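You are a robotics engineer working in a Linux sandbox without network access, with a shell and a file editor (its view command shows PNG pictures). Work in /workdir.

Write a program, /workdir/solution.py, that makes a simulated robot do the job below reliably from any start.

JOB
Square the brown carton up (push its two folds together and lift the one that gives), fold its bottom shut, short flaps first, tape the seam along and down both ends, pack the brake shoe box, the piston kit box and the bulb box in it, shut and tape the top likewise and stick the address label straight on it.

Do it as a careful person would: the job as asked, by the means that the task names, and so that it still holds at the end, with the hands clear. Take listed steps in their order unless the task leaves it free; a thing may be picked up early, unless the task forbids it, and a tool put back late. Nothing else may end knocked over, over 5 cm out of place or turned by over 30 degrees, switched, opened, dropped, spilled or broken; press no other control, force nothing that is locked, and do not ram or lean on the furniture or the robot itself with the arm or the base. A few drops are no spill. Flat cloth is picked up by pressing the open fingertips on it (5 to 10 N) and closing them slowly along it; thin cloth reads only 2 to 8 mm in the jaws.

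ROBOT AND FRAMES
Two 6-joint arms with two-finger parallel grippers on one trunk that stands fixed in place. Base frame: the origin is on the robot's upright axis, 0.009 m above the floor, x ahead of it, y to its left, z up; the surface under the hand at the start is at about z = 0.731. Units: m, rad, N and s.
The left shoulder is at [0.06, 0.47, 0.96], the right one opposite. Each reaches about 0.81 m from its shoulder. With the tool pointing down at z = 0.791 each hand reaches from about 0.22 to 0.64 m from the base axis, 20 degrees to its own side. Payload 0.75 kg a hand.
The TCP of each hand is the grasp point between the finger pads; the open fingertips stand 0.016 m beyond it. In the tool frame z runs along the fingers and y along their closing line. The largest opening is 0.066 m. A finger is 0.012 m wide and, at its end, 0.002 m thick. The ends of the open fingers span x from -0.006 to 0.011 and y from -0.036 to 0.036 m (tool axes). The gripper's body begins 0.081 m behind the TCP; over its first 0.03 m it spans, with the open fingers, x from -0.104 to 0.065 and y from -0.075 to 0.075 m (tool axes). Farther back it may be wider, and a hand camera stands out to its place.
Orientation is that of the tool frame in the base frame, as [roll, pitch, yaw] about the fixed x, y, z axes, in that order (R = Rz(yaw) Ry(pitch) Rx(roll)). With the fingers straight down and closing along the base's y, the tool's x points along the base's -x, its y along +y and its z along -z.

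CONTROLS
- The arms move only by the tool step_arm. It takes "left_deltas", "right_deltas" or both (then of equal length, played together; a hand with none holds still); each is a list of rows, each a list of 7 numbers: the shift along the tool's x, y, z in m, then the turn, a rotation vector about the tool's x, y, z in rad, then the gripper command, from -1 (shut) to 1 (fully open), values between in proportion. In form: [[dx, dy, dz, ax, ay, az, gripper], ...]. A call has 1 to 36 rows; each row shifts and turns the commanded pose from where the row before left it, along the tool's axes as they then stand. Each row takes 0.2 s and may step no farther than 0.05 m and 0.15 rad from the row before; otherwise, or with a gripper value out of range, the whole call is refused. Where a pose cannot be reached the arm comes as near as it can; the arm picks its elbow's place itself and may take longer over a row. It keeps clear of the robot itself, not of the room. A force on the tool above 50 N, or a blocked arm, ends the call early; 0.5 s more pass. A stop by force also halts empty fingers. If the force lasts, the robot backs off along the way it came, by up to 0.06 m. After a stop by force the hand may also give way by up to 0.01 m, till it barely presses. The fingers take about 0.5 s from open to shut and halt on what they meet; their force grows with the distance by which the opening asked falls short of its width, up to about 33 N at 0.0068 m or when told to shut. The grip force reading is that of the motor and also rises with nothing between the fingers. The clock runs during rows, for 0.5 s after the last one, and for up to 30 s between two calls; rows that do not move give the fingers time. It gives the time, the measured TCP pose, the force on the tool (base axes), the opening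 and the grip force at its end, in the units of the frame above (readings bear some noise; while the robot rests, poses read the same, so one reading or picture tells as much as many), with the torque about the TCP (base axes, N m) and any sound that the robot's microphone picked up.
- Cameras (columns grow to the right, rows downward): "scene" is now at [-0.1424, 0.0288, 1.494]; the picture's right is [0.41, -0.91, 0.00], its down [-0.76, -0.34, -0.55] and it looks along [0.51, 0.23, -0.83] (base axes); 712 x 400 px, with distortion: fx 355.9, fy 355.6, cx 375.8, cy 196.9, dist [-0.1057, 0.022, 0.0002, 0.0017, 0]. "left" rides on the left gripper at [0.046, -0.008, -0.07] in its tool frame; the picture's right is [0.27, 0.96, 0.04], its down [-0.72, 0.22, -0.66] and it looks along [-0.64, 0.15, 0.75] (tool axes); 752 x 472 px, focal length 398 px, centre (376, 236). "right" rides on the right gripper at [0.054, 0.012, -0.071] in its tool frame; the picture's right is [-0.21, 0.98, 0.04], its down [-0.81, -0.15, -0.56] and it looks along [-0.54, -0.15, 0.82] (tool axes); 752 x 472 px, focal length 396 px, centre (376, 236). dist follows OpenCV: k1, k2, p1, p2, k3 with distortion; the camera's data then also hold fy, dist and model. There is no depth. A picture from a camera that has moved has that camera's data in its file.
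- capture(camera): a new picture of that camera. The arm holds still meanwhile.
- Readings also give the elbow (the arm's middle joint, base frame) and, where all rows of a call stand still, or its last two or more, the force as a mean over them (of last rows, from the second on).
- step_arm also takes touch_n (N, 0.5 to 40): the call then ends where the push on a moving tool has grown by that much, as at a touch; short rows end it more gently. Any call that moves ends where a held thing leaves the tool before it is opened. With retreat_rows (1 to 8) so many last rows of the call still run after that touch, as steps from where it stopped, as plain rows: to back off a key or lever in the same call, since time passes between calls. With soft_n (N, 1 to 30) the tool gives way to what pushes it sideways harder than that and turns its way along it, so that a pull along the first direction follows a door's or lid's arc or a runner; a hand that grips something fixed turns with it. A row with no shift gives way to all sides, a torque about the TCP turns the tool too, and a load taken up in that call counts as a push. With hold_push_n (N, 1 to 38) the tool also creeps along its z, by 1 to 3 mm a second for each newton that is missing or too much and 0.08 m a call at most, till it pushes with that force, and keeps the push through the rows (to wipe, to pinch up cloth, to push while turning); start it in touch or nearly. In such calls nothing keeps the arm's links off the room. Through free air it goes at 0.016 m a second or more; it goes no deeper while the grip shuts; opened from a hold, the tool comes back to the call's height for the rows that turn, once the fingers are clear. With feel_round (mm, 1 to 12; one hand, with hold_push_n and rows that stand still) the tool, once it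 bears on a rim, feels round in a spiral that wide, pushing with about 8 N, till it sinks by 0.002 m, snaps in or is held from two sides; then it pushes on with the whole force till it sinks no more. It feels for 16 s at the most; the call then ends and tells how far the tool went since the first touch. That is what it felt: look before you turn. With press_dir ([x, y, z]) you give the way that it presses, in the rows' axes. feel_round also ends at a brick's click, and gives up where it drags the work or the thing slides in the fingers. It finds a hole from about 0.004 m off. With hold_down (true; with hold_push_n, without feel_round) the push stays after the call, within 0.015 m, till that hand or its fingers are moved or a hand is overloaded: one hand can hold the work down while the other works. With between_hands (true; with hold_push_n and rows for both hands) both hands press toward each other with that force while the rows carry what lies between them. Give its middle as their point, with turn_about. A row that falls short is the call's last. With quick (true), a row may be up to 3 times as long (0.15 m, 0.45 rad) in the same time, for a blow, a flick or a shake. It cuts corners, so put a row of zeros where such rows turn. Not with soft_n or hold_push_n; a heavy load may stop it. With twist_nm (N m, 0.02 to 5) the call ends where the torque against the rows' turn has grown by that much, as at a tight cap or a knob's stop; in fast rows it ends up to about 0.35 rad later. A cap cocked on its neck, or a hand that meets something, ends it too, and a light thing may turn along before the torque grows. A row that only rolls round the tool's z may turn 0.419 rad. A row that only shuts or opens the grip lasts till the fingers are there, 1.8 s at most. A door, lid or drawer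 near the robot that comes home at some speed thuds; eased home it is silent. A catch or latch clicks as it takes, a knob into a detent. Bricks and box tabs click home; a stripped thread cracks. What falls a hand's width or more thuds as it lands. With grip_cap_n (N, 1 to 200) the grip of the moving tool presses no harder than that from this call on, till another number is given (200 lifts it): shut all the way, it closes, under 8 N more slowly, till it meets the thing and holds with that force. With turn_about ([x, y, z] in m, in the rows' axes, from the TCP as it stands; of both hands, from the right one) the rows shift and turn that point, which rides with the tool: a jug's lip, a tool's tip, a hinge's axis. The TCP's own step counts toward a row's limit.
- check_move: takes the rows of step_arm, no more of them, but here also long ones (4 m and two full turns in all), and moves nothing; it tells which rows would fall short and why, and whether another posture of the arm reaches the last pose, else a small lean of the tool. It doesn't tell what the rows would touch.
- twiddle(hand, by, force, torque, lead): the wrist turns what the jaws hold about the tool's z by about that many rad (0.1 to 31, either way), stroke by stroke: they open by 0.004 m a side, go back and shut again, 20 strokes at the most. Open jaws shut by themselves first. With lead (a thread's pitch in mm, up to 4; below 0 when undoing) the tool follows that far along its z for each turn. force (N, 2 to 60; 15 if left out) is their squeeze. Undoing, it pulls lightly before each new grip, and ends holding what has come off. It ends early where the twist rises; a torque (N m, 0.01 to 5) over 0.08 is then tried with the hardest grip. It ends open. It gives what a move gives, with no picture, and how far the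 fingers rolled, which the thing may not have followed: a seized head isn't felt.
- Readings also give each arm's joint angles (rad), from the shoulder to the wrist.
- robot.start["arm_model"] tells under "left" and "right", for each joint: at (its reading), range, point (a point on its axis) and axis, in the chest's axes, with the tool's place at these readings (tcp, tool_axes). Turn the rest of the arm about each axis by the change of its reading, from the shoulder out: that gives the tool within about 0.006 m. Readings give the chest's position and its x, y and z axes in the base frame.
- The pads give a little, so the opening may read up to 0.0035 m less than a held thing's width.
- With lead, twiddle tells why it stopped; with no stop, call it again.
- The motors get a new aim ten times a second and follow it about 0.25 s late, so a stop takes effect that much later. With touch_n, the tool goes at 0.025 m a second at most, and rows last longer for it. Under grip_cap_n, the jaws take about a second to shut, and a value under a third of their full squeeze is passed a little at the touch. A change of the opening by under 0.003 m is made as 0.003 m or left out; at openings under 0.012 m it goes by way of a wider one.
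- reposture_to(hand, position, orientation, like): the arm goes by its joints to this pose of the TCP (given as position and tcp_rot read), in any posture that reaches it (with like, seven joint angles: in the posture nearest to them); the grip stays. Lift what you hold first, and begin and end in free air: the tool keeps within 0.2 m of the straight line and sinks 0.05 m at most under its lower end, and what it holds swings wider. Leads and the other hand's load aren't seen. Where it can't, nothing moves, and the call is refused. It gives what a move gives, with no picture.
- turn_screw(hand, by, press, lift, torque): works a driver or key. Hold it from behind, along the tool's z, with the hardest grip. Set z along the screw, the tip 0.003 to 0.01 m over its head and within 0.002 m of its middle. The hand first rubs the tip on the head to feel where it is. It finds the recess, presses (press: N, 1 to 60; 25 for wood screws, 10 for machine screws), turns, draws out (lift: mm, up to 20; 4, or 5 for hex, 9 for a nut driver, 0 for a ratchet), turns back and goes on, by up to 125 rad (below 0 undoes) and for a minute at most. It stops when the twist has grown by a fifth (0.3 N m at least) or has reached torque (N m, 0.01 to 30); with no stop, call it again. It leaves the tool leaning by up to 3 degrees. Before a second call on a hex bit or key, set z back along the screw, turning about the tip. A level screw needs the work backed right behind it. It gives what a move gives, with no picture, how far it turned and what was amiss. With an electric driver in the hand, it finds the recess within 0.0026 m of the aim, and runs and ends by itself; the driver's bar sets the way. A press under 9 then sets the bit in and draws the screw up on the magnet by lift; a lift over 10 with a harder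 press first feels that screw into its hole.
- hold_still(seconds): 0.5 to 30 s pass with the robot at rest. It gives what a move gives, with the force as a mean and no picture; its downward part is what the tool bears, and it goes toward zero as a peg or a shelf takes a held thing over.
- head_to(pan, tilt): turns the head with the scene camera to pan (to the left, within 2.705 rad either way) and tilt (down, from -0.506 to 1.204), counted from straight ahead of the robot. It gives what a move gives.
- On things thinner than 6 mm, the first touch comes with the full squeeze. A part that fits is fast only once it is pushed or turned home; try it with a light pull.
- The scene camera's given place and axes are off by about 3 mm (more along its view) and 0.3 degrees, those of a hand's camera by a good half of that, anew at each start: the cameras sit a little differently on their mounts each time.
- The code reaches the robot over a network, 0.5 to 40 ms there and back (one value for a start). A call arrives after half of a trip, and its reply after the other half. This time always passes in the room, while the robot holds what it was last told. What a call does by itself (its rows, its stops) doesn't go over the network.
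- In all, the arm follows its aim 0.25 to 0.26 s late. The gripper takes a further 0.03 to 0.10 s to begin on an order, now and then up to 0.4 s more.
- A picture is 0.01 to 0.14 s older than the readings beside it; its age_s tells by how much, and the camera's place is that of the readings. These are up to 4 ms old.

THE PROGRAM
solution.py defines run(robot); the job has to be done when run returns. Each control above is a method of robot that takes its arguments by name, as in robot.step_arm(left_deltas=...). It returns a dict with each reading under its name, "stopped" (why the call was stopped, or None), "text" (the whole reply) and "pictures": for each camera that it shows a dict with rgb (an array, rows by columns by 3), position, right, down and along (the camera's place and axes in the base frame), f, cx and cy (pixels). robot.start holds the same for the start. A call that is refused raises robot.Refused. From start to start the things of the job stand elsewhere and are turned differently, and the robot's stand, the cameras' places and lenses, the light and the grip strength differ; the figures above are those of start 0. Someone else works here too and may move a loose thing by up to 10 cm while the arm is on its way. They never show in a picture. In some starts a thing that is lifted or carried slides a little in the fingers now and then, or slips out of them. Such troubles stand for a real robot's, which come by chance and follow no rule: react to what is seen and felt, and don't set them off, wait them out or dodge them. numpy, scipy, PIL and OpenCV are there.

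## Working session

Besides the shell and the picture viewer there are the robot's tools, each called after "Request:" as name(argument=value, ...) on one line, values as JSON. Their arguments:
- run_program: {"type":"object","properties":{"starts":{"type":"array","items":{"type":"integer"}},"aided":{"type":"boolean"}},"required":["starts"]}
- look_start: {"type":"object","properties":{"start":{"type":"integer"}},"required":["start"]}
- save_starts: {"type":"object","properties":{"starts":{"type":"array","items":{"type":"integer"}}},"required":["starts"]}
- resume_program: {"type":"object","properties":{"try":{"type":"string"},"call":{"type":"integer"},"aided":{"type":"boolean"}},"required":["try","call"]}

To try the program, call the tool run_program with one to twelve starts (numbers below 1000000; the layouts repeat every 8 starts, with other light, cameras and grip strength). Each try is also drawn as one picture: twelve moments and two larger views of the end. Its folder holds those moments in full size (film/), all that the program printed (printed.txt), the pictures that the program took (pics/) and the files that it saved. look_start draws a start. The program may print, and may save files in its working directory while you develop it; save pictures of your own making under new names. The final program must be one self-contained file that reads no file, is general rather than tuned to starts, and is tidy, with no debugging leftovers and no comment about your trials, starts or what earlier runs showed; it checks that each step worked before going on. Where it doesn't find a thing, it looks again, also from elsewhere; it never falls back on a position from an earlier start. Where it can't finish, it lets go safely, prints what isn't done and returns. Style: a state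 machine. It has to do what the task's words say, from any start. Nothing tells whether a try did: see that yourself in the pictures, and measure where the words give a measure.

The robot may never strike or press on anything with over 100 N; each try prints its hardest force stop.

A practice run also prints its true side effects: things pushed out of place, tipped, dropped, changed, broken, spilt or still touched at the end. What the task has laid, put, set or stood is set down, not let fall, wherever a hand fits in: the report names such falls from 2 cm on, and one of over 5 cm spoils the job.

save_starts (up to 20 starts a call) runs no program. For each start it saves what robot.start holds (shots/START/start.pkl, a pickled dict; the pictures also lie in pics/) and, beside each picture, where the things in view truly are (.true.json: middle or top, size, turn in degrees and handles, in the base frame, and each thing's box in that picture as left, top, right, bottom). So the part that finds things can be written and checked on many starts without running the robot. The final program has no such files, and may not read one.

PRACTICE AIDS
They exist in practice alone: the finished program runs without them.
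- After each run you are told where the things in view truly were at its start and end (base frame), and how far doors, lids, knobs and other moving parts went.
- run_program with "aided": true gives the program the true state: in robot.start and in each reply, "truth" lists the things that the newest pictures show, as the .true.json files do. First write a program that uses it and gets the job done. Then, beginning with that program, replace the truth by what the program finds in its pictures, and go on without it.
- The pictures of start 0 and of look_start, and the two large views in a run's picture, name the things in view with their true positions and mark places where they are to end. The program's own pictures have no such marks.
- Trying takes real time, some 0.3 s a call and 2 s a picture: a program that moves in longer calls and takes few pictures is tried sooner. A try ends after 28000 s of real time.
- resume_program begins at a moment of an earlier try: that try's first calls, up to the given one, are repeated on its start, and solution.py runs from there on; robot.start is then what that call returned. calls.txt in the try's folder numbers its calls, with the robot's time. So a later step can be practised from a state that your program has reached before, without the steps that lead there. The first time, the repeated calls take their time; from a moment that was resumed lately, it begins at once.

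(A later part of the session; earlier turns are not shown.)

Request:
run_program(starts=[68,69,70,71,72,73,74,75,126,52], aided=true)

```text
start 68: the program ran to its end; ended at 1206 s after 591 calls; force stops 0; side effects: none; picture: runs/154_start68/film.png
truly, at the start (base frame, m): brown carton middle [0.413, -0.099, 0.747], turned -83.0 degrees; brake shoe box middle [0.404, 0.141, 0.767], turned -93.0 degrees; brown carton inside top [0.369, -0.105, 0.824], turned -83.0 degrees; piston kit box middle [0.57, 0.072, 0.769], turned 48.0 degrees; bulb box middle [0.506, 0.172, 0.765], turned 95.0 degrees; address label middle [0.685, 0.166, 0.82], turned -104.0 degrees; brown carton left bottom flap middle [0.324, -0.075, 0.754], turned to 0.0 degrees (shut 90.0, open 0.0); brown carton front bottom flap middle [0.325, -0.11, 0.747], turned to 0.0 degrees (shut 90.0, open 0.0); brown carton left wall middle [0.408, -0.064, 0.754], turned to 2.0 degrees (shut 90.0, open 0.0); brown carton back bottom flap middle [0.344, -0.259, 0.756], turned to 0.0 degrees (shut 90.0, open 0.0); brown carton left top flap middle [0.493, -0.053, 0.754], turned to 0.0 degrees (shut 90.0, open 0.0); brown carton back wall middle [0.432, -0.248, 0.756], turned to 178.0 degrees (shut 90.0, open 0.0); brown carton front top flap middle [0.501, -0.088, 0.747], turned to 0.0 degrees (shut 90.0, open 0.0); brown carton back top flap middle [0.52, -0.236, 0.756], turned to 0.0 degrees (shut 90.0, open 0.0)
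truly, at the end (base frame, m): address label middle [0.425, -0.112, 0.85], turned -146.0 degrees; brown carton back top flap middle [0.392, -0.132, 0.848], turned to 90.3 degrees (shut 90.0, open 0.0); brown carton right top flap middle [0.465, -0.17, 0.844], turned to 90.0 degrees (shut 90.0, open 0.0); red tape gun middle [0.378, -0.447, 0.774], turned -44.0 degrees; brown carton back wall middle [0.36, -0.153, 0.798], turned to 90.5 degrees (shut 90.0, open 0.0); brown carton right wall middle [0.486, -0.202, 0.798], turned to 89.5 degrees (shut 90.0, open 0.0); brown carton front top flap middle [0.455, -0.087, 0.848], turned to 90.3 degrees (shut 90.0, open 0.0); brown carton left top flap middle [0.382, -0.049, 0.844], turned to 90.0 degrees (shut 90.0, open 0.0)
truly, parts that move: brown carton left bottom flap turns from 90 (shut) to 0 (open) degrees: 0 at the start, 0 to 128.3 on the way, 89.8 at the end; brown carton front bottom flap turns from 90 (shut) to 0 (open) degrees: 0 at the start, -0.2 to 90.3 on the way, 90 at the end; brown carton left wall turns from 90 (shut) to 0 (open) degrees: 2 at the start, 2 to 135 on the way, 89.5 at the end; brown carton back bottom flap turns from 90 (shut) to 0 (open) degrees: 0 at the start, -1.5 to 90.3 on the way, 90 at the end; brown carton left top flap turns from 90 (shut) to 0 (open) degrees: 0 at the start, -0.1 to 122.1 on the way, 90 at the end; brown carton back wall turns from 90 (shut) to 0 (open) degrees: 178 at the start, 45 to 178 on the way, 90.5 at the end; brown carton front top flap turns from 90 (shut) to 0 (open) degrees: 0 at the start, -1.4 to 90.3 on the way, 90.3 at the end; brown carton back top flap turns from 90 (shut) to 0 (open) degrees: 0 at the start, -2.3 to 90.3 on the way, 90.3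 at the end

start 69: the program ran to its end; ended at 1247 s after 598 calls; force stops 0; side effects: none; picture: runs/154_start69/film.png
truly, at the start (base frame, m): brown carton middle [0.446, -0.056, 0.748], turned -101.0 degrees; brake shoe box middle [0.664, 0.099, 0.766], turned 97.0 degrees; brown carton inside top [0.402, -0.047, 0.825], turned -101.0 degrees; piston kit box middle [0.432, 0.139, 0.768], turned 97.0 degrees; bulb box middle [0.569, 0.195, 0.764], turned -89.0 degrees; address label middle [0.741, 0.217, 0.822], turned -128.0 degrees; brown carton front bottom flap middle [0.359, -0.038, 0.748], turned to 0.0 degrees (shut 90.0, open 0.0); brown carton back bottom flap middle [0.329, -0.185, 0.757], turned to 0.0 degrees (shut 90.0, open 0.0); brown carton left bottom flap middle [0.369, -0.005, 0.755], turned to 0.0 degrees (shut 90.0, open 0.0); brown carton back wall middle [0.416, -0.203, 0.757], turned to 178.0 degrees (shut 90.0, open 0.0); brown carton left wall middle [0.453, -0.022, 0.755], turned to 2.0 degrees (shut 90.0, open 0.0); brown carton front top flap middle [0.533, -0.074, 0.748], turned to 0.0 degrees (shut 90.0, open 0.0); brown carton left top flap middle [0.536, -0.038, 0.755], turned to 0.0 degrees (shut 90.0, open 0.0); brown carton back top flap middle [0.503, -0.22, 0.757], turned to 0.0 degrees (shut 90.0, open 0.0); red tape gun middle [0.481, -0.432, 0.776], turned 28.0 degrees; label feeder middle [0.762, 0.202, 0.784], turned -128.0 degrees
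truly, at the end (base frame, m): address label middle [0.424, -0.104, 0.851], turned -144.0 degrees; brown carton back top flap middle [0.391, -0.125, 0.849], turned to 90.3 degrees (shut 90.0, open 0.0); brown carton right top flap middle [0.464, -0.163, 0.846], turned to 90.0 degrees (shut 90.0, open 0.0); brown carton back wall middle [0.36, -0.147, 0.799], turned to 90.5 degrees (shut 90.0, open 0.0); brown carton right wall middle [0.486, -0.195, 0.799], turned to 89.5 degrees (shut 90.0, open 0.0); red tape gun middle [0.478, -0.437, 0.776], turned 28.0 degrees; brown carton front top flap middle [0.454, -0.08, 0.849], turned to 90.3 degrees (shut 90.0, open 0.0); brown carton left top flap middle [0.381, -0.042, 0.846], turned to 90.0 degrees (shut 90.0, open 0.0)
truly, parts that move: brown carton front bottom flap turns from 90 (shut) to 0 (open) degrees: 0 at the start, 0 to 90.3 on the way, 90 at the end; brown carton back bottom flap turns from 90 (shut) to 0 (open) degrees: 0 at the start, 0 to 90.3 on the way, 90 at the end; brown carton left bottom flap turns from 90 (shut) to 0 (open) degrees: 0 at the start, 0 to 130.8 on the way, 89.8 at the end; brown carton back wall turns from 90 (shut) to 0 (open) degrees: 178 at the start, 45 to 178 on the way, 90.5 at the end; brown carton left wall turns from 90 (shut) to 0 (open) degrees: 2 at the start, 2 to 135 on the way, 89.5 at the end; brown carton front top flap turns from 90 (shut) to 0 (open) degrees: 0 at the start, -0.2 to 90.3 on the way, 90.3 at the end; brown carton left top flap turns from 90 (shut) to 0 (open) degrees: 0 at the start, 0 to 121.7 on the way, 90 at the end; brown carton back top flap turns from 90 (shut) to 0 (open) degrees: 0 at the start, -2.7 to 90.3 on the way, 90.3 at the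 end

start 70: the program ran to its end; ended at 1206 s after 591 calls; force stops 0; side effects: none; picture: runs/154_start70/film.png
truly, at the start (base frame, m): brown carton middle [0.451, -0.105, 0.737], turned -105.0 degrees; brake shoe box middle [0.476, 0.147, 0.758], turned 62.0 degrees; brown carton inside top [0.408, -0.094, 0.814], turned -105.0 degrees; piston kit box middle [0.391, 0.169, 0.759], turned 65.0 degrees; bulb box middle [0.555, 0.093, 0.756], turned -115.0 degrees; address label middle [0.657, 0.089, 0.81], turned -105.0 degrees; brown carton front bottom flap middle [0.365, -0.082, 0.737], turned to 0.0 degrees (shut 90.0, open 0.0); brown carton left bottom flap middle [0.378, -0.049, 0.744], turned to 0.0 degrees (shut 90.0, open 0.0); brown carton back bottom flap middle [0.327, -0.227, 0.746], turned to 0.0 degrees (shut 90.0, open 0.0); brown carton left wall middle [0.46, -0.071, 0.744], turned to 2.0 degrees (shut 90.0, open 0.0); brown carton back wall middle [0.413, -0.25, 0.746], turned to 178.0 degrees (shut 90.0, open 0.0); brown carton left top flap middle [0.542, -0.092, 0.744], turned to 0.0 degrees (shut 90.0, open 0.0); brown carton front top flap middle [0.537, -0.127, 0.737], turned to 0.0 degrees (shut 90.0, open 0.0); brown carton back top flap middle [0.499, -0.272, 0.746], turned to 0.0 degrees (shut 90.0, open 0.0); label feeder middle [0.682, 0.083, 0.773], turned -105.0 degrees
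truly, at the end (base frame, m): address label middle [0.412, -0.123, 0.84], turned -149.0 degrees; brown carton right top flap middle [0.453, -0.188, 0.834], turned to 90.0 degrees (shut 90.0, open 0.0); brown carton back top flap middle [0.382, -0.145, 0.838], turned to 90.3 degrees (shut 90.0, open 0.0); brown carton back wall middle [0.35, -0.164, 0.788], turned to 90.4 degrees (shut 90.0, open 0.0); brown carton right wall middle [0.473, -0.221, 0.788], turned to 89.6 degrees (shut 90.0, open 0.0); brown carton front top flap middle [0.448, -0.104, 0.838], turned to 90.3 degrees (shut 90.0, open 0.0); red tape gun middle [0.408, -0.482, 0.764], turned -30.0 degrees; brown carton left top flap middle [0.378, -0.061, 0.834], turned to 90.0 degrees (shut 90.0, open 0.0)
truly, parts that move: brown carton front bottom flap turns from 90 (shut) to 0 (open) degrees: 0 at the start, -0.3 to 90.3 on the way, 90 at the end; brown carton left bottom flap turns from 90 (shut) to 0 (open) degrees: 0 at the start, 0 to 127.5 on the way, 89.8 at the end; brown carton back bottom flap turns from 90 (shut) to 0 (open) degrees: 0 at the start, 0 to 90.3 on the way, 90 at the end; brown carton left wall turns from 90 (shut) to 0 (open) degrees: 2 at the start, 2 to 135 on the way, 89.6 at the end; brown carton back wall turns from 90 (shut) to 0 (open) degrees: 178 at the start, 45 to 178 on the way, 90.4 at the end; brown carton left top flap turns from 90 (shut) to 0 (open) degrees: 0 at the start, 0 to 121.6 on the way, 90 at the end; brown carton front top flap turns from 90 (shut) to 0 (open) degrees: 0 at the start, -1.4 to 90.3 on the way, 90.3 at the end; brown carton back top flap turns from 90 (shut) to 0 (open) degrees: 0 at the start, -2.2 to 90.3 on the way, 90.3 at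 the end

start 71: the program ran to its end; ended at 1296 s after 642 calls; force stops 0; side effects: none; picture: runs/154_start71/film.png
truly, at the start (base frame, m): brake shoe box middle [0.383, 0.111, 0.753], turned -89.0 degrees; brown carton inside top [0.406, -0.091, 0.812], turned -104.0 degrees; piston kit box middle [0.535, 0.115, 0.755], turned 61.0 degrees; bulb box middle [0.459, 0.134, 0.751], turned 67.0 degrees; address label middle [0.654, 0.095, 0.808], turned -104.0 degrees; brown carton back bottom flap middle [0.327, -0.225, 0.744], turned to 0.0 degrees (shut 90.0, open 0.0); brown carton front bottom flap middle [0.363, -0.08, 0.735], turned to 0.0 degrees (shut 90.0, open 0.0); brown carton left bottom flap middle [0.376, -0.047, 0.742], turned to 0.0 degrees (shut 90.0, open 0.0); brown carton back wall middle [0.413, -0.247, 0.744], turned to 178.0 degrees (shut 90.0, open 0.0); brown carton left wall middle [0.458, -0.067, 0.742], turned to 2.0 degrees (shut 90.0, open 0.0); brown carton back top flap middle [0.499, -0.269, 0.744], turned to 0.0 degrees (shut 90.0, open 0.0); brown carton front top flap middle [0.536, -0.123, 0.735], turned to 0.0 degrees (shut 90.0, open 0.0); brown carton left top flap middle [0.54, -0.088, 0.742], turned to 0.0 degrees (shut 90.0, open 0.0); carton leaflet middle [0.716, -0.246, 0.866], turned -104.0 degrees
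truly, at the end (base frame, m): address label middle [0.424, -0.111, 0.838], turned -144.0 degrees; brown carton back top flap middle [0.395, -0.133, 0.836], turned to 90.3 degrees (shut 90.0, open 0.0); brown carton right top flap middle [0.468, -0.17, 0.832], turned to 90.0 degrees (shut 90.0, open 0.0); brown carton back wall middle [0.363, -0.155, 0.785], turned to 90.7 degrees (shut 90.0, open 0.0); brown carton right wall middle [0.49, -0.201, 0.785], turned to 89.3 degrees (shut 90.0, open 0.0); brown carton front top flap middle [0.456, -0.087, 0.836], turned to 90.3 degrees (shut 90.0, open 0.0); red tape gun middle [0.404, -0.517, 0.762], turned -117.0 degrees; brown carton left top flap middle [0.383, -0.05, 0.832], turned to 90.0 degrees (shut 90.0, open 0.0)
truly, parts that move: brown carton back bottom flap turns from 90 (shut) to 0 (open) degrees: 0 at the start, 0 to 90.3 on the way, 90 at the end; brown carton front bottom flap turns from 90 (shut) to 0 (open) degrees: 0 at the start, 0 to 90.3 on the way, 90 at the end; brown carton left bottom flap turns from 90 (shut) to 0 (open) degrees: 0 at the start, -0.1 to 128 on the way, 89.7 at the end; brown carton back wall turns from 90 (shut) to 0 (open) degrees: 178 at the start, 45 to 178 on the way, 90.7 at the end; brown carton left wall turns from 90 (shut) to 0 (open) degrees: 2 at the start, 2 to 135 on the way, 89.3 at the end; brown carton back top flap turns from 90 (shut) to 0 (open) degrees: 0 at the start, -2.1 to 90.3 on the way, 90.3 at the end; brown carton front top flap turns from 90 (shut) to 0 (open) degrees: 0 at the start, -0.7 to 90.3 on the way, 90.3 at the end; brown carton left top flap turns from 90 (shut) to 0 (open) degrees: 0 at the start, 0 to 121.7 on the way, 90 at the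 end
pick_box: stopped in row 7 (left hand): the held thing left the tool; the commanded pose is now the measured one
pick_box: the piston kit box has moved

start 72: the program ran to its end; ended at 1210 s after 607 calls; force stops 0; side effects: none; picture: runs/154_start72/film.png
truly, at the start (base frame, m): brown carton middle [0.451, -0.077, 0.733], turned -102.0 degrees; brake shoe box middle [0.369, 0.165, 0.751], turned -101.0 degrees; brown carton inside top [0.407, -0.068, 0.81], turned -102.0 degrees; piston kit box middle [0.481, 0.194, 0.752], turned -119.0 degrees; bulb box middle [0.538, 0.12, 0.749], turned -104.0 degrees; address label middle [0.648, 0.126, 0.806], turned -102.0 degrees; brown carton front bottom flap middle [0.364, -0.059, 0.733], turned to 0.0 degrees (shut 90.0, open 0.0); brown carton left bottom flap middle [0.375, -0.025, 0.74], turned to 0.0 degrees (shut 90.0, open 0.0); brown carton back bottom flap middle [0.333, -0.205, 0.742], turned to 0.0 degrees (shut 90.0, open 0.0); brown carton left wall middle [0.459, -0.043, 0.74], turned to 2.0 degrees (shut 90.0, open 0.0); brown carton back wall middle [0.42, -0.224, 0.742], turned to 178.0 degrees (shut 90.0, open 0.0); brown carton left top flap middle [0.542, -0.061, 0.74], turned to 0.0 degrees (shut 90.0, open 0.0); brown carton front top flap middle [0.538, -0.096, 0.733], turned to 0.0 degrees (shut 90.0, open 0.0); brown carton back top flap middle [0.506, -0.243, 0.742], turned to 0.0 degrees (shut 90.0, open 0.0); label feeder middle [0.674, 0.12, 0.769], turned -102.0 degrees; carton leaflet middle [0.722, -0.213, 0.864], turned -102.0 degrees
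truly, at the end (base frame, m): brown carton middle [0.485, -0.082, 0.783], turned -60.0 degrees; address label middle [0.416, -0.121, 0.836], turned -150.0 degrees; brown carton right top flap middle [0.455, -0.184, 0.83], turned to 90.0 degrees (shut 90.0, open 0.0); brown carton back top flap middle [0.385, -0.14, 0.834], turned to 90.3 degrees (shut 90.0, open 0.0); brown carton back wall middle [0.352, -0.159, 0.783], turned to 90.1 degrees (shut 90.0, open 0.0); red tape gun middle [0.4, -0.451, 0.76], turned -69.0 degrees; brown carton right wall middle [0.474, -0.217, 0.783], turned to 89.9 degrees (shut 90.0, open 0.0); brown carton front top flap middle [0.452, -0.101, 0.834], turned to 90.3 degrees (shut 90.0, open 0.0); brown carton left top flap middle [0.381, -0.057, 0.83], turned to 90.0 degrees (shut 90.0, open 0.0)
truly, parts that move: brown carton front bottom flap turns from 90 (shut) to 0 (open) degrees: 0 at the start, -0.1 to 90.3 on the way, 90 at the end; brown carton left bottom flap turns from 90 (shut) to 0 (open) degrees: 0 at the start, 0 to 129.1 on the way, 89.8 at the end; brown carton back bottom flap turns from 90 (shut) to 0 (open) degrees: 0 at the start, -0.3 to 90.3 on the way, 90 at the end; brown carton left wall turns from 90 (shut) to 0 (open) degrees: 2 at the start, 2 to 134.8 on the way, 89.9 at the end; brown carton back wall turns from 90 (shut) to 0 (open) degrees: 178 at the start, 45.2 to 178 on the way, 90.1 at the end; brown carton left top flap turns from 90 (shut) to 0 (open) degrees: 0 at the start, 0 to 121.8 on the way, 90 at the end; brown carton front top flap turns from 90 (shut) to 0 (open) degrees: 0 at the start, -1 to 90.3 on the way, 90.3 at the end; brown carton back top flap turns from 90 (shut) to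 0 (open) degrees: 0 at the start, -2.2 to 90.3 on the way, 90.3 at the end
pick_box: the brake shoe box has moved

start 73: the program ran to its end; ended at 1260 s after 606 calls; force stops 0; side effects: none; picture: runs/154_start73/film.png
truly, at the start (base frame, m): brake shoe box middle [0.297, 0.317, 0.769], turned -70.0 degrees; brown carton inside top [0.302, 0.033, 0.827], turned -64.0 degrees; piston kit box middle [0.38, 0.297, 0.77], turned -79.0 degrees; bulb box middle [0.448, 0.305, 0.767], turned -91.0 degrees; address label middle [0.546, 0.308, 0.824], turned -106.0 degrees; brown carton left wall middle [0.326, 0.084, 0.757], turned to 2.0 degrees (shut 90.0, open 0.0); brown carton back wall middle [0.408, -0.082, 0.759], turned to 178.0 degrees (shut 90.0, open 0.0); brown carton front bottom flap middle [0.262, 0.014, 0.75], turned to 0.0 degrees (shut 90.0, open 0.0); brown carton left bottom flap middle [0.25, 0.047, 0.757], turned to 0.0 degrees (shut 90.0, open 0.0); brown carton front top flap middle [0.422, 0.092, 0.75], turned to 0.0 degrees (shut 90.0, open 0.0); brown carton left top flap middle [0.403, 0.122, 0.757], turned to 0.0 degrees (shut 90.0, open 0.0); brown carton back bottom flap middle [0.328, -0.121, 0.759], turned to 0.0 degrees (shut 90.0, open 0.0); brown carton back top flap middle [0.488, -0.042, 0.759], turned to 0.0 degrees (shut 90.0, open 0.0); carton leaflet middle [0.689, -0.02, 0.881], turned -89.0 degrees; label feeder middle [0.571, 0.301, 0.786], turned -106.0 degrees; red tape gun middle [0.474, -0.348, 0.777], turned 41.0 degrees
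truly, at the end (base frame, m): address label middle [0.421, -0.095, 0.853], turned -144.0 degrees; brown carton back top flap middle [0.389, -0.115, 0.851], turned to 90.3 degrees (shut 90.0, open 0.0); brown carton right top flap middle [0.463, -0.153, 0.848], turned to 90.0 degrees (shut 90.0, open 0.0); red tape gun middle [0.472, -0.354, 0.777], turned 40.0 degrees; brown carton back wall middle [0.358, -0.138, 0.801], turned to 90.2 degrees (shut 90.0, open 0.0); brown carton right wall middle [0.485, -0.184, 0.801], turned to 89.8 degrees (shut 90.0, open 0.0); brown carton front top flap middle [0.452, -0.07, 0.851], turned to 90.3 degrees (shut 90.0, open 0.0); brown carton left top flap middle [0.378, -0.033, 0.848], turned to 90.0 degrees (shut 90.0, open 0.0); label feeder middle [0.571, 0.301, 0.786], turned -106.0 degrees
truly, parts that move: brown carton left wall turns from 90 (shut) to 0 (open) degrees: 2 at the start, 2 to 135 on the way, 89.8 at the end; brown carton back wall turns from 90 (shut) to 0 (open) degrees: 178 at the start, 45 to 178 on the way, 90.2 at the end; brown carton front bottom flap turns from 90 (shut) to 0 (open) degrees: 0 at the start, -0.9 to 90.3 on the way, 90 at the end; brown carton left bottom flap turns from 90 (shut) to 0 (open) degrees: 0 at the start, 0 to 127.9 on the way, 89.8 at the end; brown carton front top flap turns from 90 (shut) to 0 (open) degrees: 0 at the start, -1.1 to 90.3 on the way, 90.3 at the end; brown carton left top flap turns from 90 (shut) to 0 (open) degrees: 0 at the start, 0 to 121.8 on the way, 90 at the end; brown carton back bottom flap turns from 90 (shut) to 0 (open) degrees: 0 at the start, -1 to 90.3 on the way, 90 at the end; brown carton back top flap turns from 90 (shut) to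 0 (open) degrees: 0 at the start, -1.1 to 90.3 on the way, 90.3 at the end
pick_box: the piston kit box has moved

start 74: the program ran to its end; ended at 1208 s after 593 calls; force stops 0; side effects: none; picture: runs/154_start74/film.png
truly, at the start (base frame, m): brown carton middle [0.442, -0.044, 0.735], turned -92.0 degrees; brake shoe box middle [0.481, 0.22, 0.755], turned -77.0 degrees; brown carton inside top [0.398, -0.042, 0.812], turned -92.0 degrees; piston kit box middle [0.571, 0.183, 0.756], turned -102.0 degrees; bulb box middle [0.65, 0.227, 0.753], turned -93.0 degrees; address label middle [0.742, 0.218, 0.809], turned -97.0 degrees; brown carton front bottom flap middle [0.353, -0.04, 0.735], turned to 0.0 degrees (shut 90.0, open 0.0); brown carton left bottom flap middle [0.359, -0.005, 0.742], turned to 0.0 degrees (shut 90.0, open 0.0); brown carton back bottom flap middle [0.347, -0.19, 0.744], turned to 0.0 degrees (shut 90.0, open 0.0); brown carton left wall middle [0.444, -0.009, 0.742], turned to 2.0 degrees (shut 90.0, open 0.0); brown carton back wall middle [0.436, -0.194, 0.744], turned to 178.0 degrees (shut 90.0, open 0.0); brown carton left top flap middle [0.528, -0.013, 0.742], turned to 0.0 degrees (shut 90.0, open 0.0); brown carton front top flap middle [0.531, -0.048, 0.735], turned to 0.0 degrees (shut 90.0, open 0.0); brown carton back top flap middle [0.524, -0.198, 0.744], turned to 0.0 degrees (shut 90.0, open 0.0)
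truly, at the end (base frame, m): brown carton middle [0.485, -0.074, 0.786], turned -58.0 degrees; address label middle [0.422, -0.119, 0.838], turned -147.0 degrees; brown carton back top flap middle [0.39, -0.139, 0.836], turned to 90.3 degrees (shut 90.0, open 0.0); brown carton right top flap middle [0.459, -0.18, 0.833], turned to 90.0 degrees (shut 90.0, open 0.0); brown carton back wall middle [0.358, -0.16, 0.786], turned to 92.1 degrees (shut 90.0, open 0.0); brown carton right wall middle [0.481, -0.212, 0.786], turned to 87.9 degrees (shut 90.0, open 0.0); brown carton front top flap middle [0.453, -0.094, 0.836], turned to 90.3 degrees (shut 90.0, open 0.0); brown carton left top flap middle [0.384, -0.054, 0.833], turned to 90.0 degrees (shut 90.0, open 0.0); red tape gun middle [0.534, -0.429, 0.762], turned -31.0 degrees
truly, parts that move: brown carton front bottom flap turns from 90 (shut) to 0 (open) degrees: 0 at the start, 0 to 90.3 on the way, 90 at the end; brown carton left bottom flap turns from 90 (shut) to 0 (open) degrees: 0 at the start, 0 to 130 on the way, 89.8 at the end; brown carton back bottom flap turns from 90 (shut) to 0 (open) degrees: 0 at the start, -0.2 to 90.3 on the way, 90 at the end; brown carton left wall turns from 90 (shut) to 0 (open) degrees: 2 at the start, 2 to 135 on the way, 87.9 at the end; brown carton back wall turns from 90 (shut) to 0 (open) degrees: 178 at the start, 45 to 178 on the way, 92.1 at the end; brown carton left top flap turns from 90 (shut) to 0 (open) degrees: 0 at the start, -0.1 to 122 on the way, 90 at the end; brown carton front top flap turns from 90 (shut) to 0 (open) degrees: 0 at the start, -1 to 90.3 on the way, 90.3 at the end; brown carton back top flap turns from 90 (shut) to 0 (open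) degrees: 0 at the start, -1.1 to 90.3 on the way, 90.3 at the end

start 75: the program ran to its end; ended at 1477 s after 724 calls; force stops 0; side effects: none; picture: runs/154_start75/film.png
truly, at the start (base frame, m): brown carton middle [0.428, 0.043, 0.735], turned -87.0 degrees; brake shoe box middle [0.302, 0.265, 0.755], turned -77.0 degrees; brown carton inside top [0.383, 0.041, 0.811], turned -87.0 degrees; piston kit box middle [0.388, 0.317, 0.757], turned -77.0 degrees; bulb box middle [0.465, 0.276, 0.753], turned -92.0 degrees; address label middle [0.573, 0.283, 0.808], turned -82.0 degrees; brown carton front bottom flap middle [0.339, 0.038, 0.735], turned to 0.0 degrees (shut 90.0, open 0.0); brown carton left bottom flap middle [0.341, 0.074, 0.741], turned to 0.0 degrees (shut 90.0, open 0.0); brown carton back bottom flap middle [0.348, -0.111, 0.744], turned to 0.0 degrees (shut 90.0, open 0.0); brown carton left wall middle [0.426, 0.078, 0.741], turned to 2.0 degrees (shut 90.0, open 0.0); brown carton back wall middle [0.436, -0.106, 0.744], turned to 178.0 degrees (shut 90.0, open 0.0); brown carton left top flap middle [0.511, 0.083, 0.741], turned to 0.0 degrees (shut 90.0, open 0.0); brown carton front top flap middle [0.516, 0.049, 0.735], turned to 0.0 degrees (shut 90.0, open 0.0); brown carton back top flap middle [0.525, -0.101, 0.744], turned to 0.0 degrees (shut 90.0, open 0.0); label feeder middle [0.598, 0.287, 0.77], turned -82.0 degrees; carton leaflet middle [0.701, -0.019, 0.866], turned -90.0 degrees
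truly, at the end (base frame, m): brown carton middle [0.483, -0.073, 0.785], turned -59.0 degrees; address label middle [0.414, -0.116, 0.838], turned -149.0 degrees; brown carton back top flap middle [0.387, -0.137, 0.836], turned to 90.3 degrees (shut 90.0, open 0.0); brown carton right top flap middle [0.456, -0.179, 0.832], turned to 90.0 degrees (shut 90.0, open 0.0); brown carton back wall middle [0.354, -0.157, 0.785], turned to 92.1 degrees (shut 90.0, open 0.0); brown carton right wall middle [0.477, -0.211, 0.785], turned to 87.9 degrees (shut 90.0, open 0.0); brown carton front top flap middle [0.451, -0.093, 0.836], turned to 90.3 degrees (shut 90.0, open 0.0); brown carton left top flap middle [0.382, -0.051, 0.832], turned to 90.0 degrees (shut 90.0, open 0.0); red tape gun middle [0.517, -0.352, 0.762], turned -6.0 degrees
truly, parts that move: brown carton front bottom flap turns from 90 (shut) to 0 (open) degrees: 0 at the start, -0.1 to 90.3 on the way, 90 at the end; brown carton left bottom flap turns from 90 (shut) to 0 (open) degrees: 0 at the start, 0 to 133.2 on the way, 89.9 at the end; brown carton back bottom flap turns from 90 (shut) to 0 (open) degrees: 0 at the start, 0 to 90.3 on the way, 90 at the end; brown carton left wall turns from 90 (shut) to 0 (open) degrees: 2 at the start, 2 to 135 on the way, 87.9 at the end; brown carton back wall turns from 90 (shut) to 0 (open) degrees: 178 at the start, 45 to 178 on the way, 92.1 at the end; brown carton left top flap turns from 90 (shut) to 0 (open) degrees: 0 at the start, -0.2 to 122.9 on the way, 90 at the end; brown carton front top flap turns from 90 (shut) to 0 (open) degrees: 0 at the start, -1.5 to 90.3 on the way, 90.3 at the end; brown carton back top flap turns from 90 (shut)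 to 0 (open) degrees: 0 at the start, -2 to 90.3 on the way, 90.3 at the end
square: the carton has come up flat
tape: the roller has caught on the carton
place_box: stopped in row 5 (left hand): the held thing left the tool; the commanded pose is now the measured one

start 126: the program ran to its end; ended at 1353 s after 671 calls; force stops 0; side effects: none; picture: runs/154_start126/film.png
truly, at the start (base frame, m): brown carton middle [0.451, -0.105, 0.737], turned -105.0 degrees; brake shoe box middle [0.476, 0.147, 0.758], turned 62.0 degrees; brown carton inside top [0.408, -0.094, 0.814], turned -105.0 degrees; piston kit box middle [0.391, 0.169, 0.759], turned 65.0 degrees; bulb box middle [0.555, 0.093, 0.756], turned -115.0 degrees; address label middle [0.657, 0.089, 0.81], turned -105.0 degrees; brown carton front bottom flap middle [0.365, -0.082, 0.737], turned to 0.0 degrees (shut 90.0, open 0.0); brown carton back bottom flap middle [0.327, -0.227, 0.746], turned to 0.0 degrees (shut 90.0, open 0.0); brown carton left bottom flap middle [0.378, -0.049, 0.744], turned to 0.0 degrees (shut 90.0, open 0.0); brown carton back wall middle [0.413, -0.25, 0.746], turned to 178.0 degrees (shut 90.0, open 0.0); brown carton left wall middle [0.46, -0.071, 0.744], turned to 2.0 degrees (shut 90.0, open 0.0); brown carton left top flap middle [0.542, -0.092, 0.744], turned to 0.0 degrees (shut 90.0, open 0.0); brown carton front top flap middle [0.537, -0.127, 0.737], turned to 0.0 degrees (shut 90.0, open 0.0); brown carton back top flap middle [0.499, -0.272, 0.746], turned to 0.0 degrees (shut 90.0, open 0.0)
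truly, at the end (base frame, m): brown carton middle [0.479, -0.083, 0.788], turned -61.0 degrees; brown carton inside top [0.412, -0.12, 0.743], turned -61.0 degrees; piston kit box middle [0.466, -0.167, 0.767], turned -151.0 degrees; bulb box middle [0.433, -0.106, 0.759], turned 30.0 degrees; address label middle [0.657, 0.089, 0.81], turned -105.0 degrees; brown carton back top flap middle [0.372, -0.144, 0.862], turned to 52.6 degrees (shut 90.0, open 0.0); brown carton right top flap middle [0.447, -0.186, 0.836], turned to 87.6 degrees (shut 90.0, open 0.0); brown carton back wall middle [0.345, -0.159, 0.788], turned to 90.7 degrees (shut 90.0, open 0.0); brown carton front top flap middle [0.453, -0.098, 0.862], turned to 52.5 degrees (shut 90.0, open 0.0); brown carton right wall middle [0.466, -0.219, 0.788], turned to 89.3 degrees (shut 90.0, open 0.0); brown carton left top flap middle [0.377, -0.056, 0.836], turned to 87.6 degrees (shut 90.0, open 0.0); red tape gun middle [0.475, -0.528, 0.785], turned -27.0 degrees
truly, parts that move: brown carton front bottom flap turns from 90 (shut) to 0 (open) degrees: 0 at the start, -1.3 to 90.3 on the way, 90 at the end; brown carton back bottom flap turns from 90 (shut) to 0 (open) degrees: 0 at the start, -1.5 to 90.3 on the way, 90 at the end; brown carton left bottom flap turns from 90 (shut) to 0 (open) degrees: 0 at the start, 0 to 127.5 on the way, 89.8 at the end; brown carton back wall turns from 90 (shut) to 0 (open) degrees: 178 at the start, 45.4 to 178 on the way, 90.7 at the end; brown carton left wall turns from 90 (shut) to 0 (open) degrees: 2 at the start, 2 to 134.6 on the way, 89.3 at the end; brown carton left top flap turns from 90 (shut) to 0 (open) degrees: 0 at the start, 0 to 121.4 on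 the way, 87.6 at the end; brown carton front top flap turns from 90 (shut) to 0 (open) degrees: 0 at the start, -0.8 to 90.3 on the way, 52.5 at the end; brown carton back top flap turns from 90 (shut) to 0 (open) degrees: 0 at the start, -1.6 to 90.4 on the way, 52.6 at the end
tape: the roller has caught on the carton
take_gun: the tape gun is not to be seen as it should stand
take_gun: the tape gun is not to be seen as it should stand
take_gun: the tape gun is not to be seen as it should stand
take_gun: the tape gun is not to be seen as it should stand
take_gun: the tape gun is not to be seen as it should stand
Not done: shut and tape the top; stick the label on

start 52: the program ran to its end; ended at 1192 s after 594 calls; force stops 0; side effects: none; picture: runs/154_start52/film.png
truly, at the start (base frame, m): brown carton middle [0.413, -0.099, 0.747], turned -83.0 degrees; brake shoe box middle [0.404, 0.141, 0.767], turned -93.0 degrees; brown carton inside top [0.369, -0.105, 0.824], turned -83.0 degrees; piston kit box middle [0.57, 0.072, 0.769], turned 48.0 degrees; bulb box middle [0.506, 0.172, 0.765], turned 95.0 degrees; address label middle [0.685, 0.166, 0.82], turned -104.0 degrees; brown carton front bottom flap middle [0.325, -0.11, 0.747], turned to 0.0 degrees (shut 90.0, open 0.0); brown carton left bottom flap middle [0.324, -0.075, 0.754], turned to 0.0 degrees (shut 90.0, open 0.0); brown carton left wall middle [0.408, -0.064, 0.754], turned to 2.0 degrees (shut 90.0, open 0.0); brown carton back bottom flap middle [0.344, -0.259, 0.756], turned to 0.0 degrees (shut 90.0, open 0.0); brown carton back wall middle [0.432, -0.248, 0.756], turned to 178.0 degrees (shut 90.0, open 0.0); brown carton left top flap middle [0.493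, -0.053, 0.754], turned to 0.0 degrees (shut 90.0, open 0.0); brown carton front top flap middle [0.501, -0.088, 0.747], turned to 0.0 degrees (shut 90.0, open 0.0); brown carton back top flap middle [0.52, -0.236, 0.756], turned to 0.0 degrees (shut 90.0, open 0.0); red tape gun middle [0.388, -0.441, 0.774], turned -45.0 degrees; carton leaflet middle [0.744, -0.19, 0.878], turned -105.0 degrees
truly, at the end (base frame, m): address label middle [0.416, -0.123, 0.85], turned -149.0 degrees; brown carton right top flap middle [0.452, -0.18, 0.844], turned to 90.0 degrees (shut 90.0, open 0.0); brown carton back top flap middle [0.381, -0.136, 0.848], turned to 90.3 degrees (shut 90.0, open 0.0); red tape gun middle [0.386, -0.446, 0.774], turned -47.0 degrees; brown carton back wall middle [0.348, -0.155, 0.798], turned to 89.9 degrees (shut 90.0, open 0.0); brown carton right wall middle [0.471, -0.213, 0.798], turned to 90.1 degrees (shut 90.0, open 0.0); brown carton front top flap middle [0.448, -0.097, 0.848], turned to 90.3 degrees (shut 90.0, open 0.0); brown carton left top flap middle [0.377, -0.053, 0.844], turned to 90.0 degrees (shut 90.0, open 0.0)
truly, parts that move: brown carton front bottom flap turns from 90 (shut) to 0 (open) degrees: 0 at the start, -0.9 to 90.3 on the way, 90 at the end; brown carton left bottom flap turns from 90 (shut) to 0 (open) degrees: 0 at the start, 0 to 128 on the way, 89.8 at the end; brown carton left wall turns from 90 (shut) to 0 (open) degrees: 2 at the start, 2 to 135 on the way, 90.1 at the end; brown carton back bottom flap turns from 90 (shut) to 0 (open) degrees: 0 at the start, -1.1 to 90.3 on the way, 90 at the end; brown carton back wall turns from 90 (shut) to 0 (open) degrees: 178 at the start, 45 to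 178 on the way, 89.9 at the end; brown carton left top flap turns from 90 (shut) to 0 (open) degrees: 0 at the start, 0 to 122.1 on the way, 90 at the end; brown carton front top flap turns from 90 (shut) to 0 (open) degrees: 0 at the start, -0.1 to 90.3 on the way, 90.3 at the end; brown carton back top flap turns from 90 (shut) to 0 (open) degrees: 0 at the start, -2.9 to 90.3 on the way, 90.3 at the end
```

```bash
cd /workdir && grep -nE "^  roll|TROUBLE|not to be seen" runs/154_start126/log.txt | tail -60 | cut -c1-220; ls runs/154_start126 | head -30
```

```text
73:  [41] TROUBLE the roller has caught on the carton r(589,-405,849) lag(-6,34,-1) F(15,-16,-15) w16 |
74:  roll 146,-41>0,10,-2 126,-43>20,12,1
111:  roll 146,-41>1,8,-2 126,-43>0,8,-3r 126,-40>-1,8,-3 126,-26>-1,9,-5r 126,-12>-1,8,-4r 126,-3>-1,8,-4 130,32>-1,11,1 103,32>0,11,3 101,12>1,10,-1r 88,20>-1,10,1 86,12>1,10,0r 70,12>3,11,0r 50,12>4,10,0r 0,12>5,10,0r
238:  [110] TROUBLE the tape gun is not to be seen as it should stand |
252:  [116] TROUBLE the tape gun is not to be seen as it should stand |
266:  [122] TROUBLE the tape gun is not to be seen as it should stand |
280:  [128] TROUBLE the tape gun is not to be seen as it should stand |
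294:  [134] TROUBLE the tape gun is not to be seen as it should stand |
calls.txt
film
film.png
log.pkl
log.txt
pics
printed.txt
saves.pkl
solution.py
```

```bash
cd /workdir && grep -n "def \|^class " p/d_job.py && sed -n 150,240p p/d_job.py
```

```text
25:def clamp(middle, yaw, roll_deg, dips_deg, clearance, gap=0.043):
36:def pinch(carton, hand, side, angle_deg, gap=None):
44:def on_edge(flap, R):
49:def on_near_flap(carton, angle_deg, off=0.0):
54:def on_far_flap(carton, angle_deg, off=0.0, gap=0.0, lean_deg=14):
61:def gun_grip(gun, gap=None, hold=GUN_PICK):
67:def gun_raised(gun, share, hold):
73:def gun_at(lid, along, height, lean_deg):
80:def gun_beside(carton, droop, off=0.0, up=0.0):
86:def steepest_lean(arms, lid, height):
88:    def margin(lean_deg):
96:def steady(lid, up):
102:def on_label(lid, along, up=0.0):
106:def viewing(hand, target, aside_deg, dip_deg, roll_deg, away):
113:def box_grip(box, way, lean_deg, from_end, bite, dip_deg):
123:def best_box_grip(box, blocks):
128:    def margin(manner):
136:def behind_box(box, way, across, aside_deg, dip_deg):
142:def box_slot(carton, slot, box, height):
151:class Job:
154:    def __init__(self, robot):
164:    def run(self):
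177:    def recover(self):
196:    def let_go(self):
208:    def give_up(self):
214:    def look(self):
218:    def inspect(self, hand, thing, away=0.24):
224:    def rests_on(self, hand, pose):
228:    def held_gun(self):
232:    def label_lies(self, within, within_deg):
238:    def blocks(self, but=None):
241:    def slide_room(self, box, goal):
248:    def survey(self):
271:    def square(self):
278:        def at_fold(hand, along, height, tilt_deg, aside, gap):
288:        def left(angle_deg, slide, off=0.0, up=0.0):
294:        def right(angle_deg, slide, off=0.0, up=0.0):
301:        def margin(slide):
308:        def opened(angle_deg, share=1.0, hands=HANDS, behind=0.0):
351:    def check_square(self):
357:    def stand(self):
361:    def true_up(self):
365:        def hands(clearance, up=0.0):
381:    def work_needs(self, carton):
388:    def free_place(self, carton, place, needs):
395:        def merit(change):
406:    def carry(self, place, first, last, needs=lambda carton: []):
419:        def hands(s, clearance, lift=0.0, squeeze=0):
452:    def turn_away(self):
464:    def fold_short(self):
469:        def push(angle_deg, force=0.0, off=0.0):
494:    def fold_far(self):
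499:        def hold(up):
503:        def roll(a, b):
524:    def fold_near(self):
529:        def push(angle_deg, share=0.0, off=0.0):
552:    def hold_flaps(self):
556:        def push(s, force, off=0.0):
583:    def take_gun(self):
608:    def swing_gun(self, *poses):
620:    def right_gun(self):
636:    def tape(self):
643:        def at(along, height, lean_deg, push_u, push_z):
648:        def roller():
651:        def roll(*key, step=0.005, rest=1, feel=None):
660:        def first_lean(height):
664:        def steer():
671:        def hang(per_opening):
675:        def press_left_end(height):
724:    def lift_gun(self):
735:    def put_gun(self):
748:    def check_tape(self):
759:    def tip_over(self):
764:    def set_upright(self):
765:        def needs(carton):
774:    def pick_box(self):
804:    def free_box(self):
809:        def pushed(by):
815:        def merit(by, *manner):
834:    def fetch_box(self):
839:        def merit(goal):
852:    def place_box(self):
857:        def move(a, b, count, rest=1):
860:        def check(most_lag):
881:    def check_box(self):
889:    def shift(self):
894:    def next_fold(self):
899:    def check_place(self):
904:    def take_label(self):
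922:    def lay_label(self):
927:        def left(angle_deg, gap=0.0):
945:    def rub_label(self):
956:    def check_label(self):
960:    def find_label(self):
968:def run(robot):

class Job:
    """A state machine: each state is a method that does one step, checks it and names the next state."""

    def __init__(self, robot):
        self.arms = Arms(robot)
        self.eyes = Eyes(robot, self.arms)
        self.state = 'survey'
        self.upright = False
        self.table = self.carton = self.gun = self.label = None
        self.boxes, self.other_stances, self.fold_height = [], [], 0.0028
        self.gun_place = self.taken_at = self.set_at = None
        self.failed, self.troubles, self.box_tries, self.steps_done = None, Counter(), Counter(), 0

    def run(self):
        while self.state != 'done':
            checkpoint(self)  #D
            try:
                self.state = getattr(self, self.state)()
            except (Trouble, self.arms.robot.Refused) as trouble:
                print(f'{self.state}: {trouble}')
                note(f'TROUBLE {trouble}')  #D
                self.troubles[self.state] += 1
                self.failed = self.failed if self.state == 'recover' else self.state
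                self.state = 'recover' if self.troubles['recover'] < 4 else 'give_up'
        checkpoint(self)  #D

    def recover(self):
        """Frees and parks the hands, and goes back far enough to try the failed step again."""
        arms, clear = self.arms, PARK['left'].p[2] - 0.08
        has_gun = arms.gap['right'] == 0 and arms.width('right') > 0.015
        if self.failed in ('fold_far', 'fold_near'):
            arms.jaws('left', 0.03)
        if has_gun and self.failed in ('tape', 'lift_gun') and self.held_gun().R[1, 2] < -0.95:
            self.lift_gun()
        for hand, laden in (('right', has_gun), ('left', self.taken_at)):
            arms.withdraw(hand, 0 if laden else 0.04, clear + 0.08 * bool(laden))
            if not laden:
                arms.swing(**{hand: arms.aim[hand] * (0.3, 1, 1, 1, 1, 1)})
        if has_gun:
            self.put_gun()
        arms.swing(**PARK)
        if self.failed not in ('lay_label', 'rub_label', 'check_label'):
            self.let_go()
        return STEP_BACK.get(self.failed, self.failed) if self.troubles[self.failed] < 5 else 'give_up'

    def let_go(self):
        """Puts what the left hand holds back where it was taken, and opens the hand."""
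        arms, grip, self.taken_at = self.arms, self.taken_at, None
        if grip and arms.gap['left'] == 0 and (arms.width('left') > 0.02 or not self.boxes):
            grip = replace(grip, gap=None)
            arms.swing(left=grip.back(0.05).moved(Z * 0.06))
            arms.line(0.008, left=grip)
            arms.jaws('left', arms.width('left') + 0.014)
            arms.line(left=grip.back(0.09))
            arms.swing(left=PARK['left'])
        arms.jaws('left', WIDE)

    def give_up(self):
        with suppress(Trouble, self.arms.robot.Refused):
            self.let_go()
        print('Not done: ' + '; '.join(STEPS[self.steps_done:]))
        return 'done'

    def look(self):
        self.carton = self.eyes.follow(self.carton, *self.other_stances)
        return self.carton

    def inspect(self, hand, thing, away=0.24):
        """Looks at a thing closely with a hand's camera."""
        poses = [viewing(hand, thing.p, 0, dip_deg, 0, away) for dip_deg in (70, 60, 50, 40, 33)]
        self.arms.swing(**{hand: roomiest(hand, poses, self.blocks() + self.carton.blocks(), 0.02)})
        return self.eyes.follow(thing, camera=hand)

    def rests_on(self, hand, pose):
        miss = self.arms.pose(hand).p - pose.p
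        return abs(miss[2]) < 0.006 and norm(miss) < 0.02

    def held_gun(self):
        """The gun in the right hand, in the frame of the carton's lid."""
        return self.carton.lid().inverse() @ self.arms.pose('right') @ GUN_GRIP.inverse()

    def label_lies(self, within, within_deg):
        lid, view = self.look().lid(), self.eyes.view()
        label, share = refine(view, search(view, LaidLabel(lid.p, lid.R), range(-9, 10, 3), 0.04))
        log('  laid', I_(1000 * (label.p - lid.p)), deg(heading(lid.R.T @ label.R[:, 0])), share)  #D
        return share > label.likeness and label.near(lid, within, within_deg)

    def blocks(self, but=None):
        return [block for thing in (self.gun, self.label, *self.boxes) if thing is not but for block in thing.blocks()]
```

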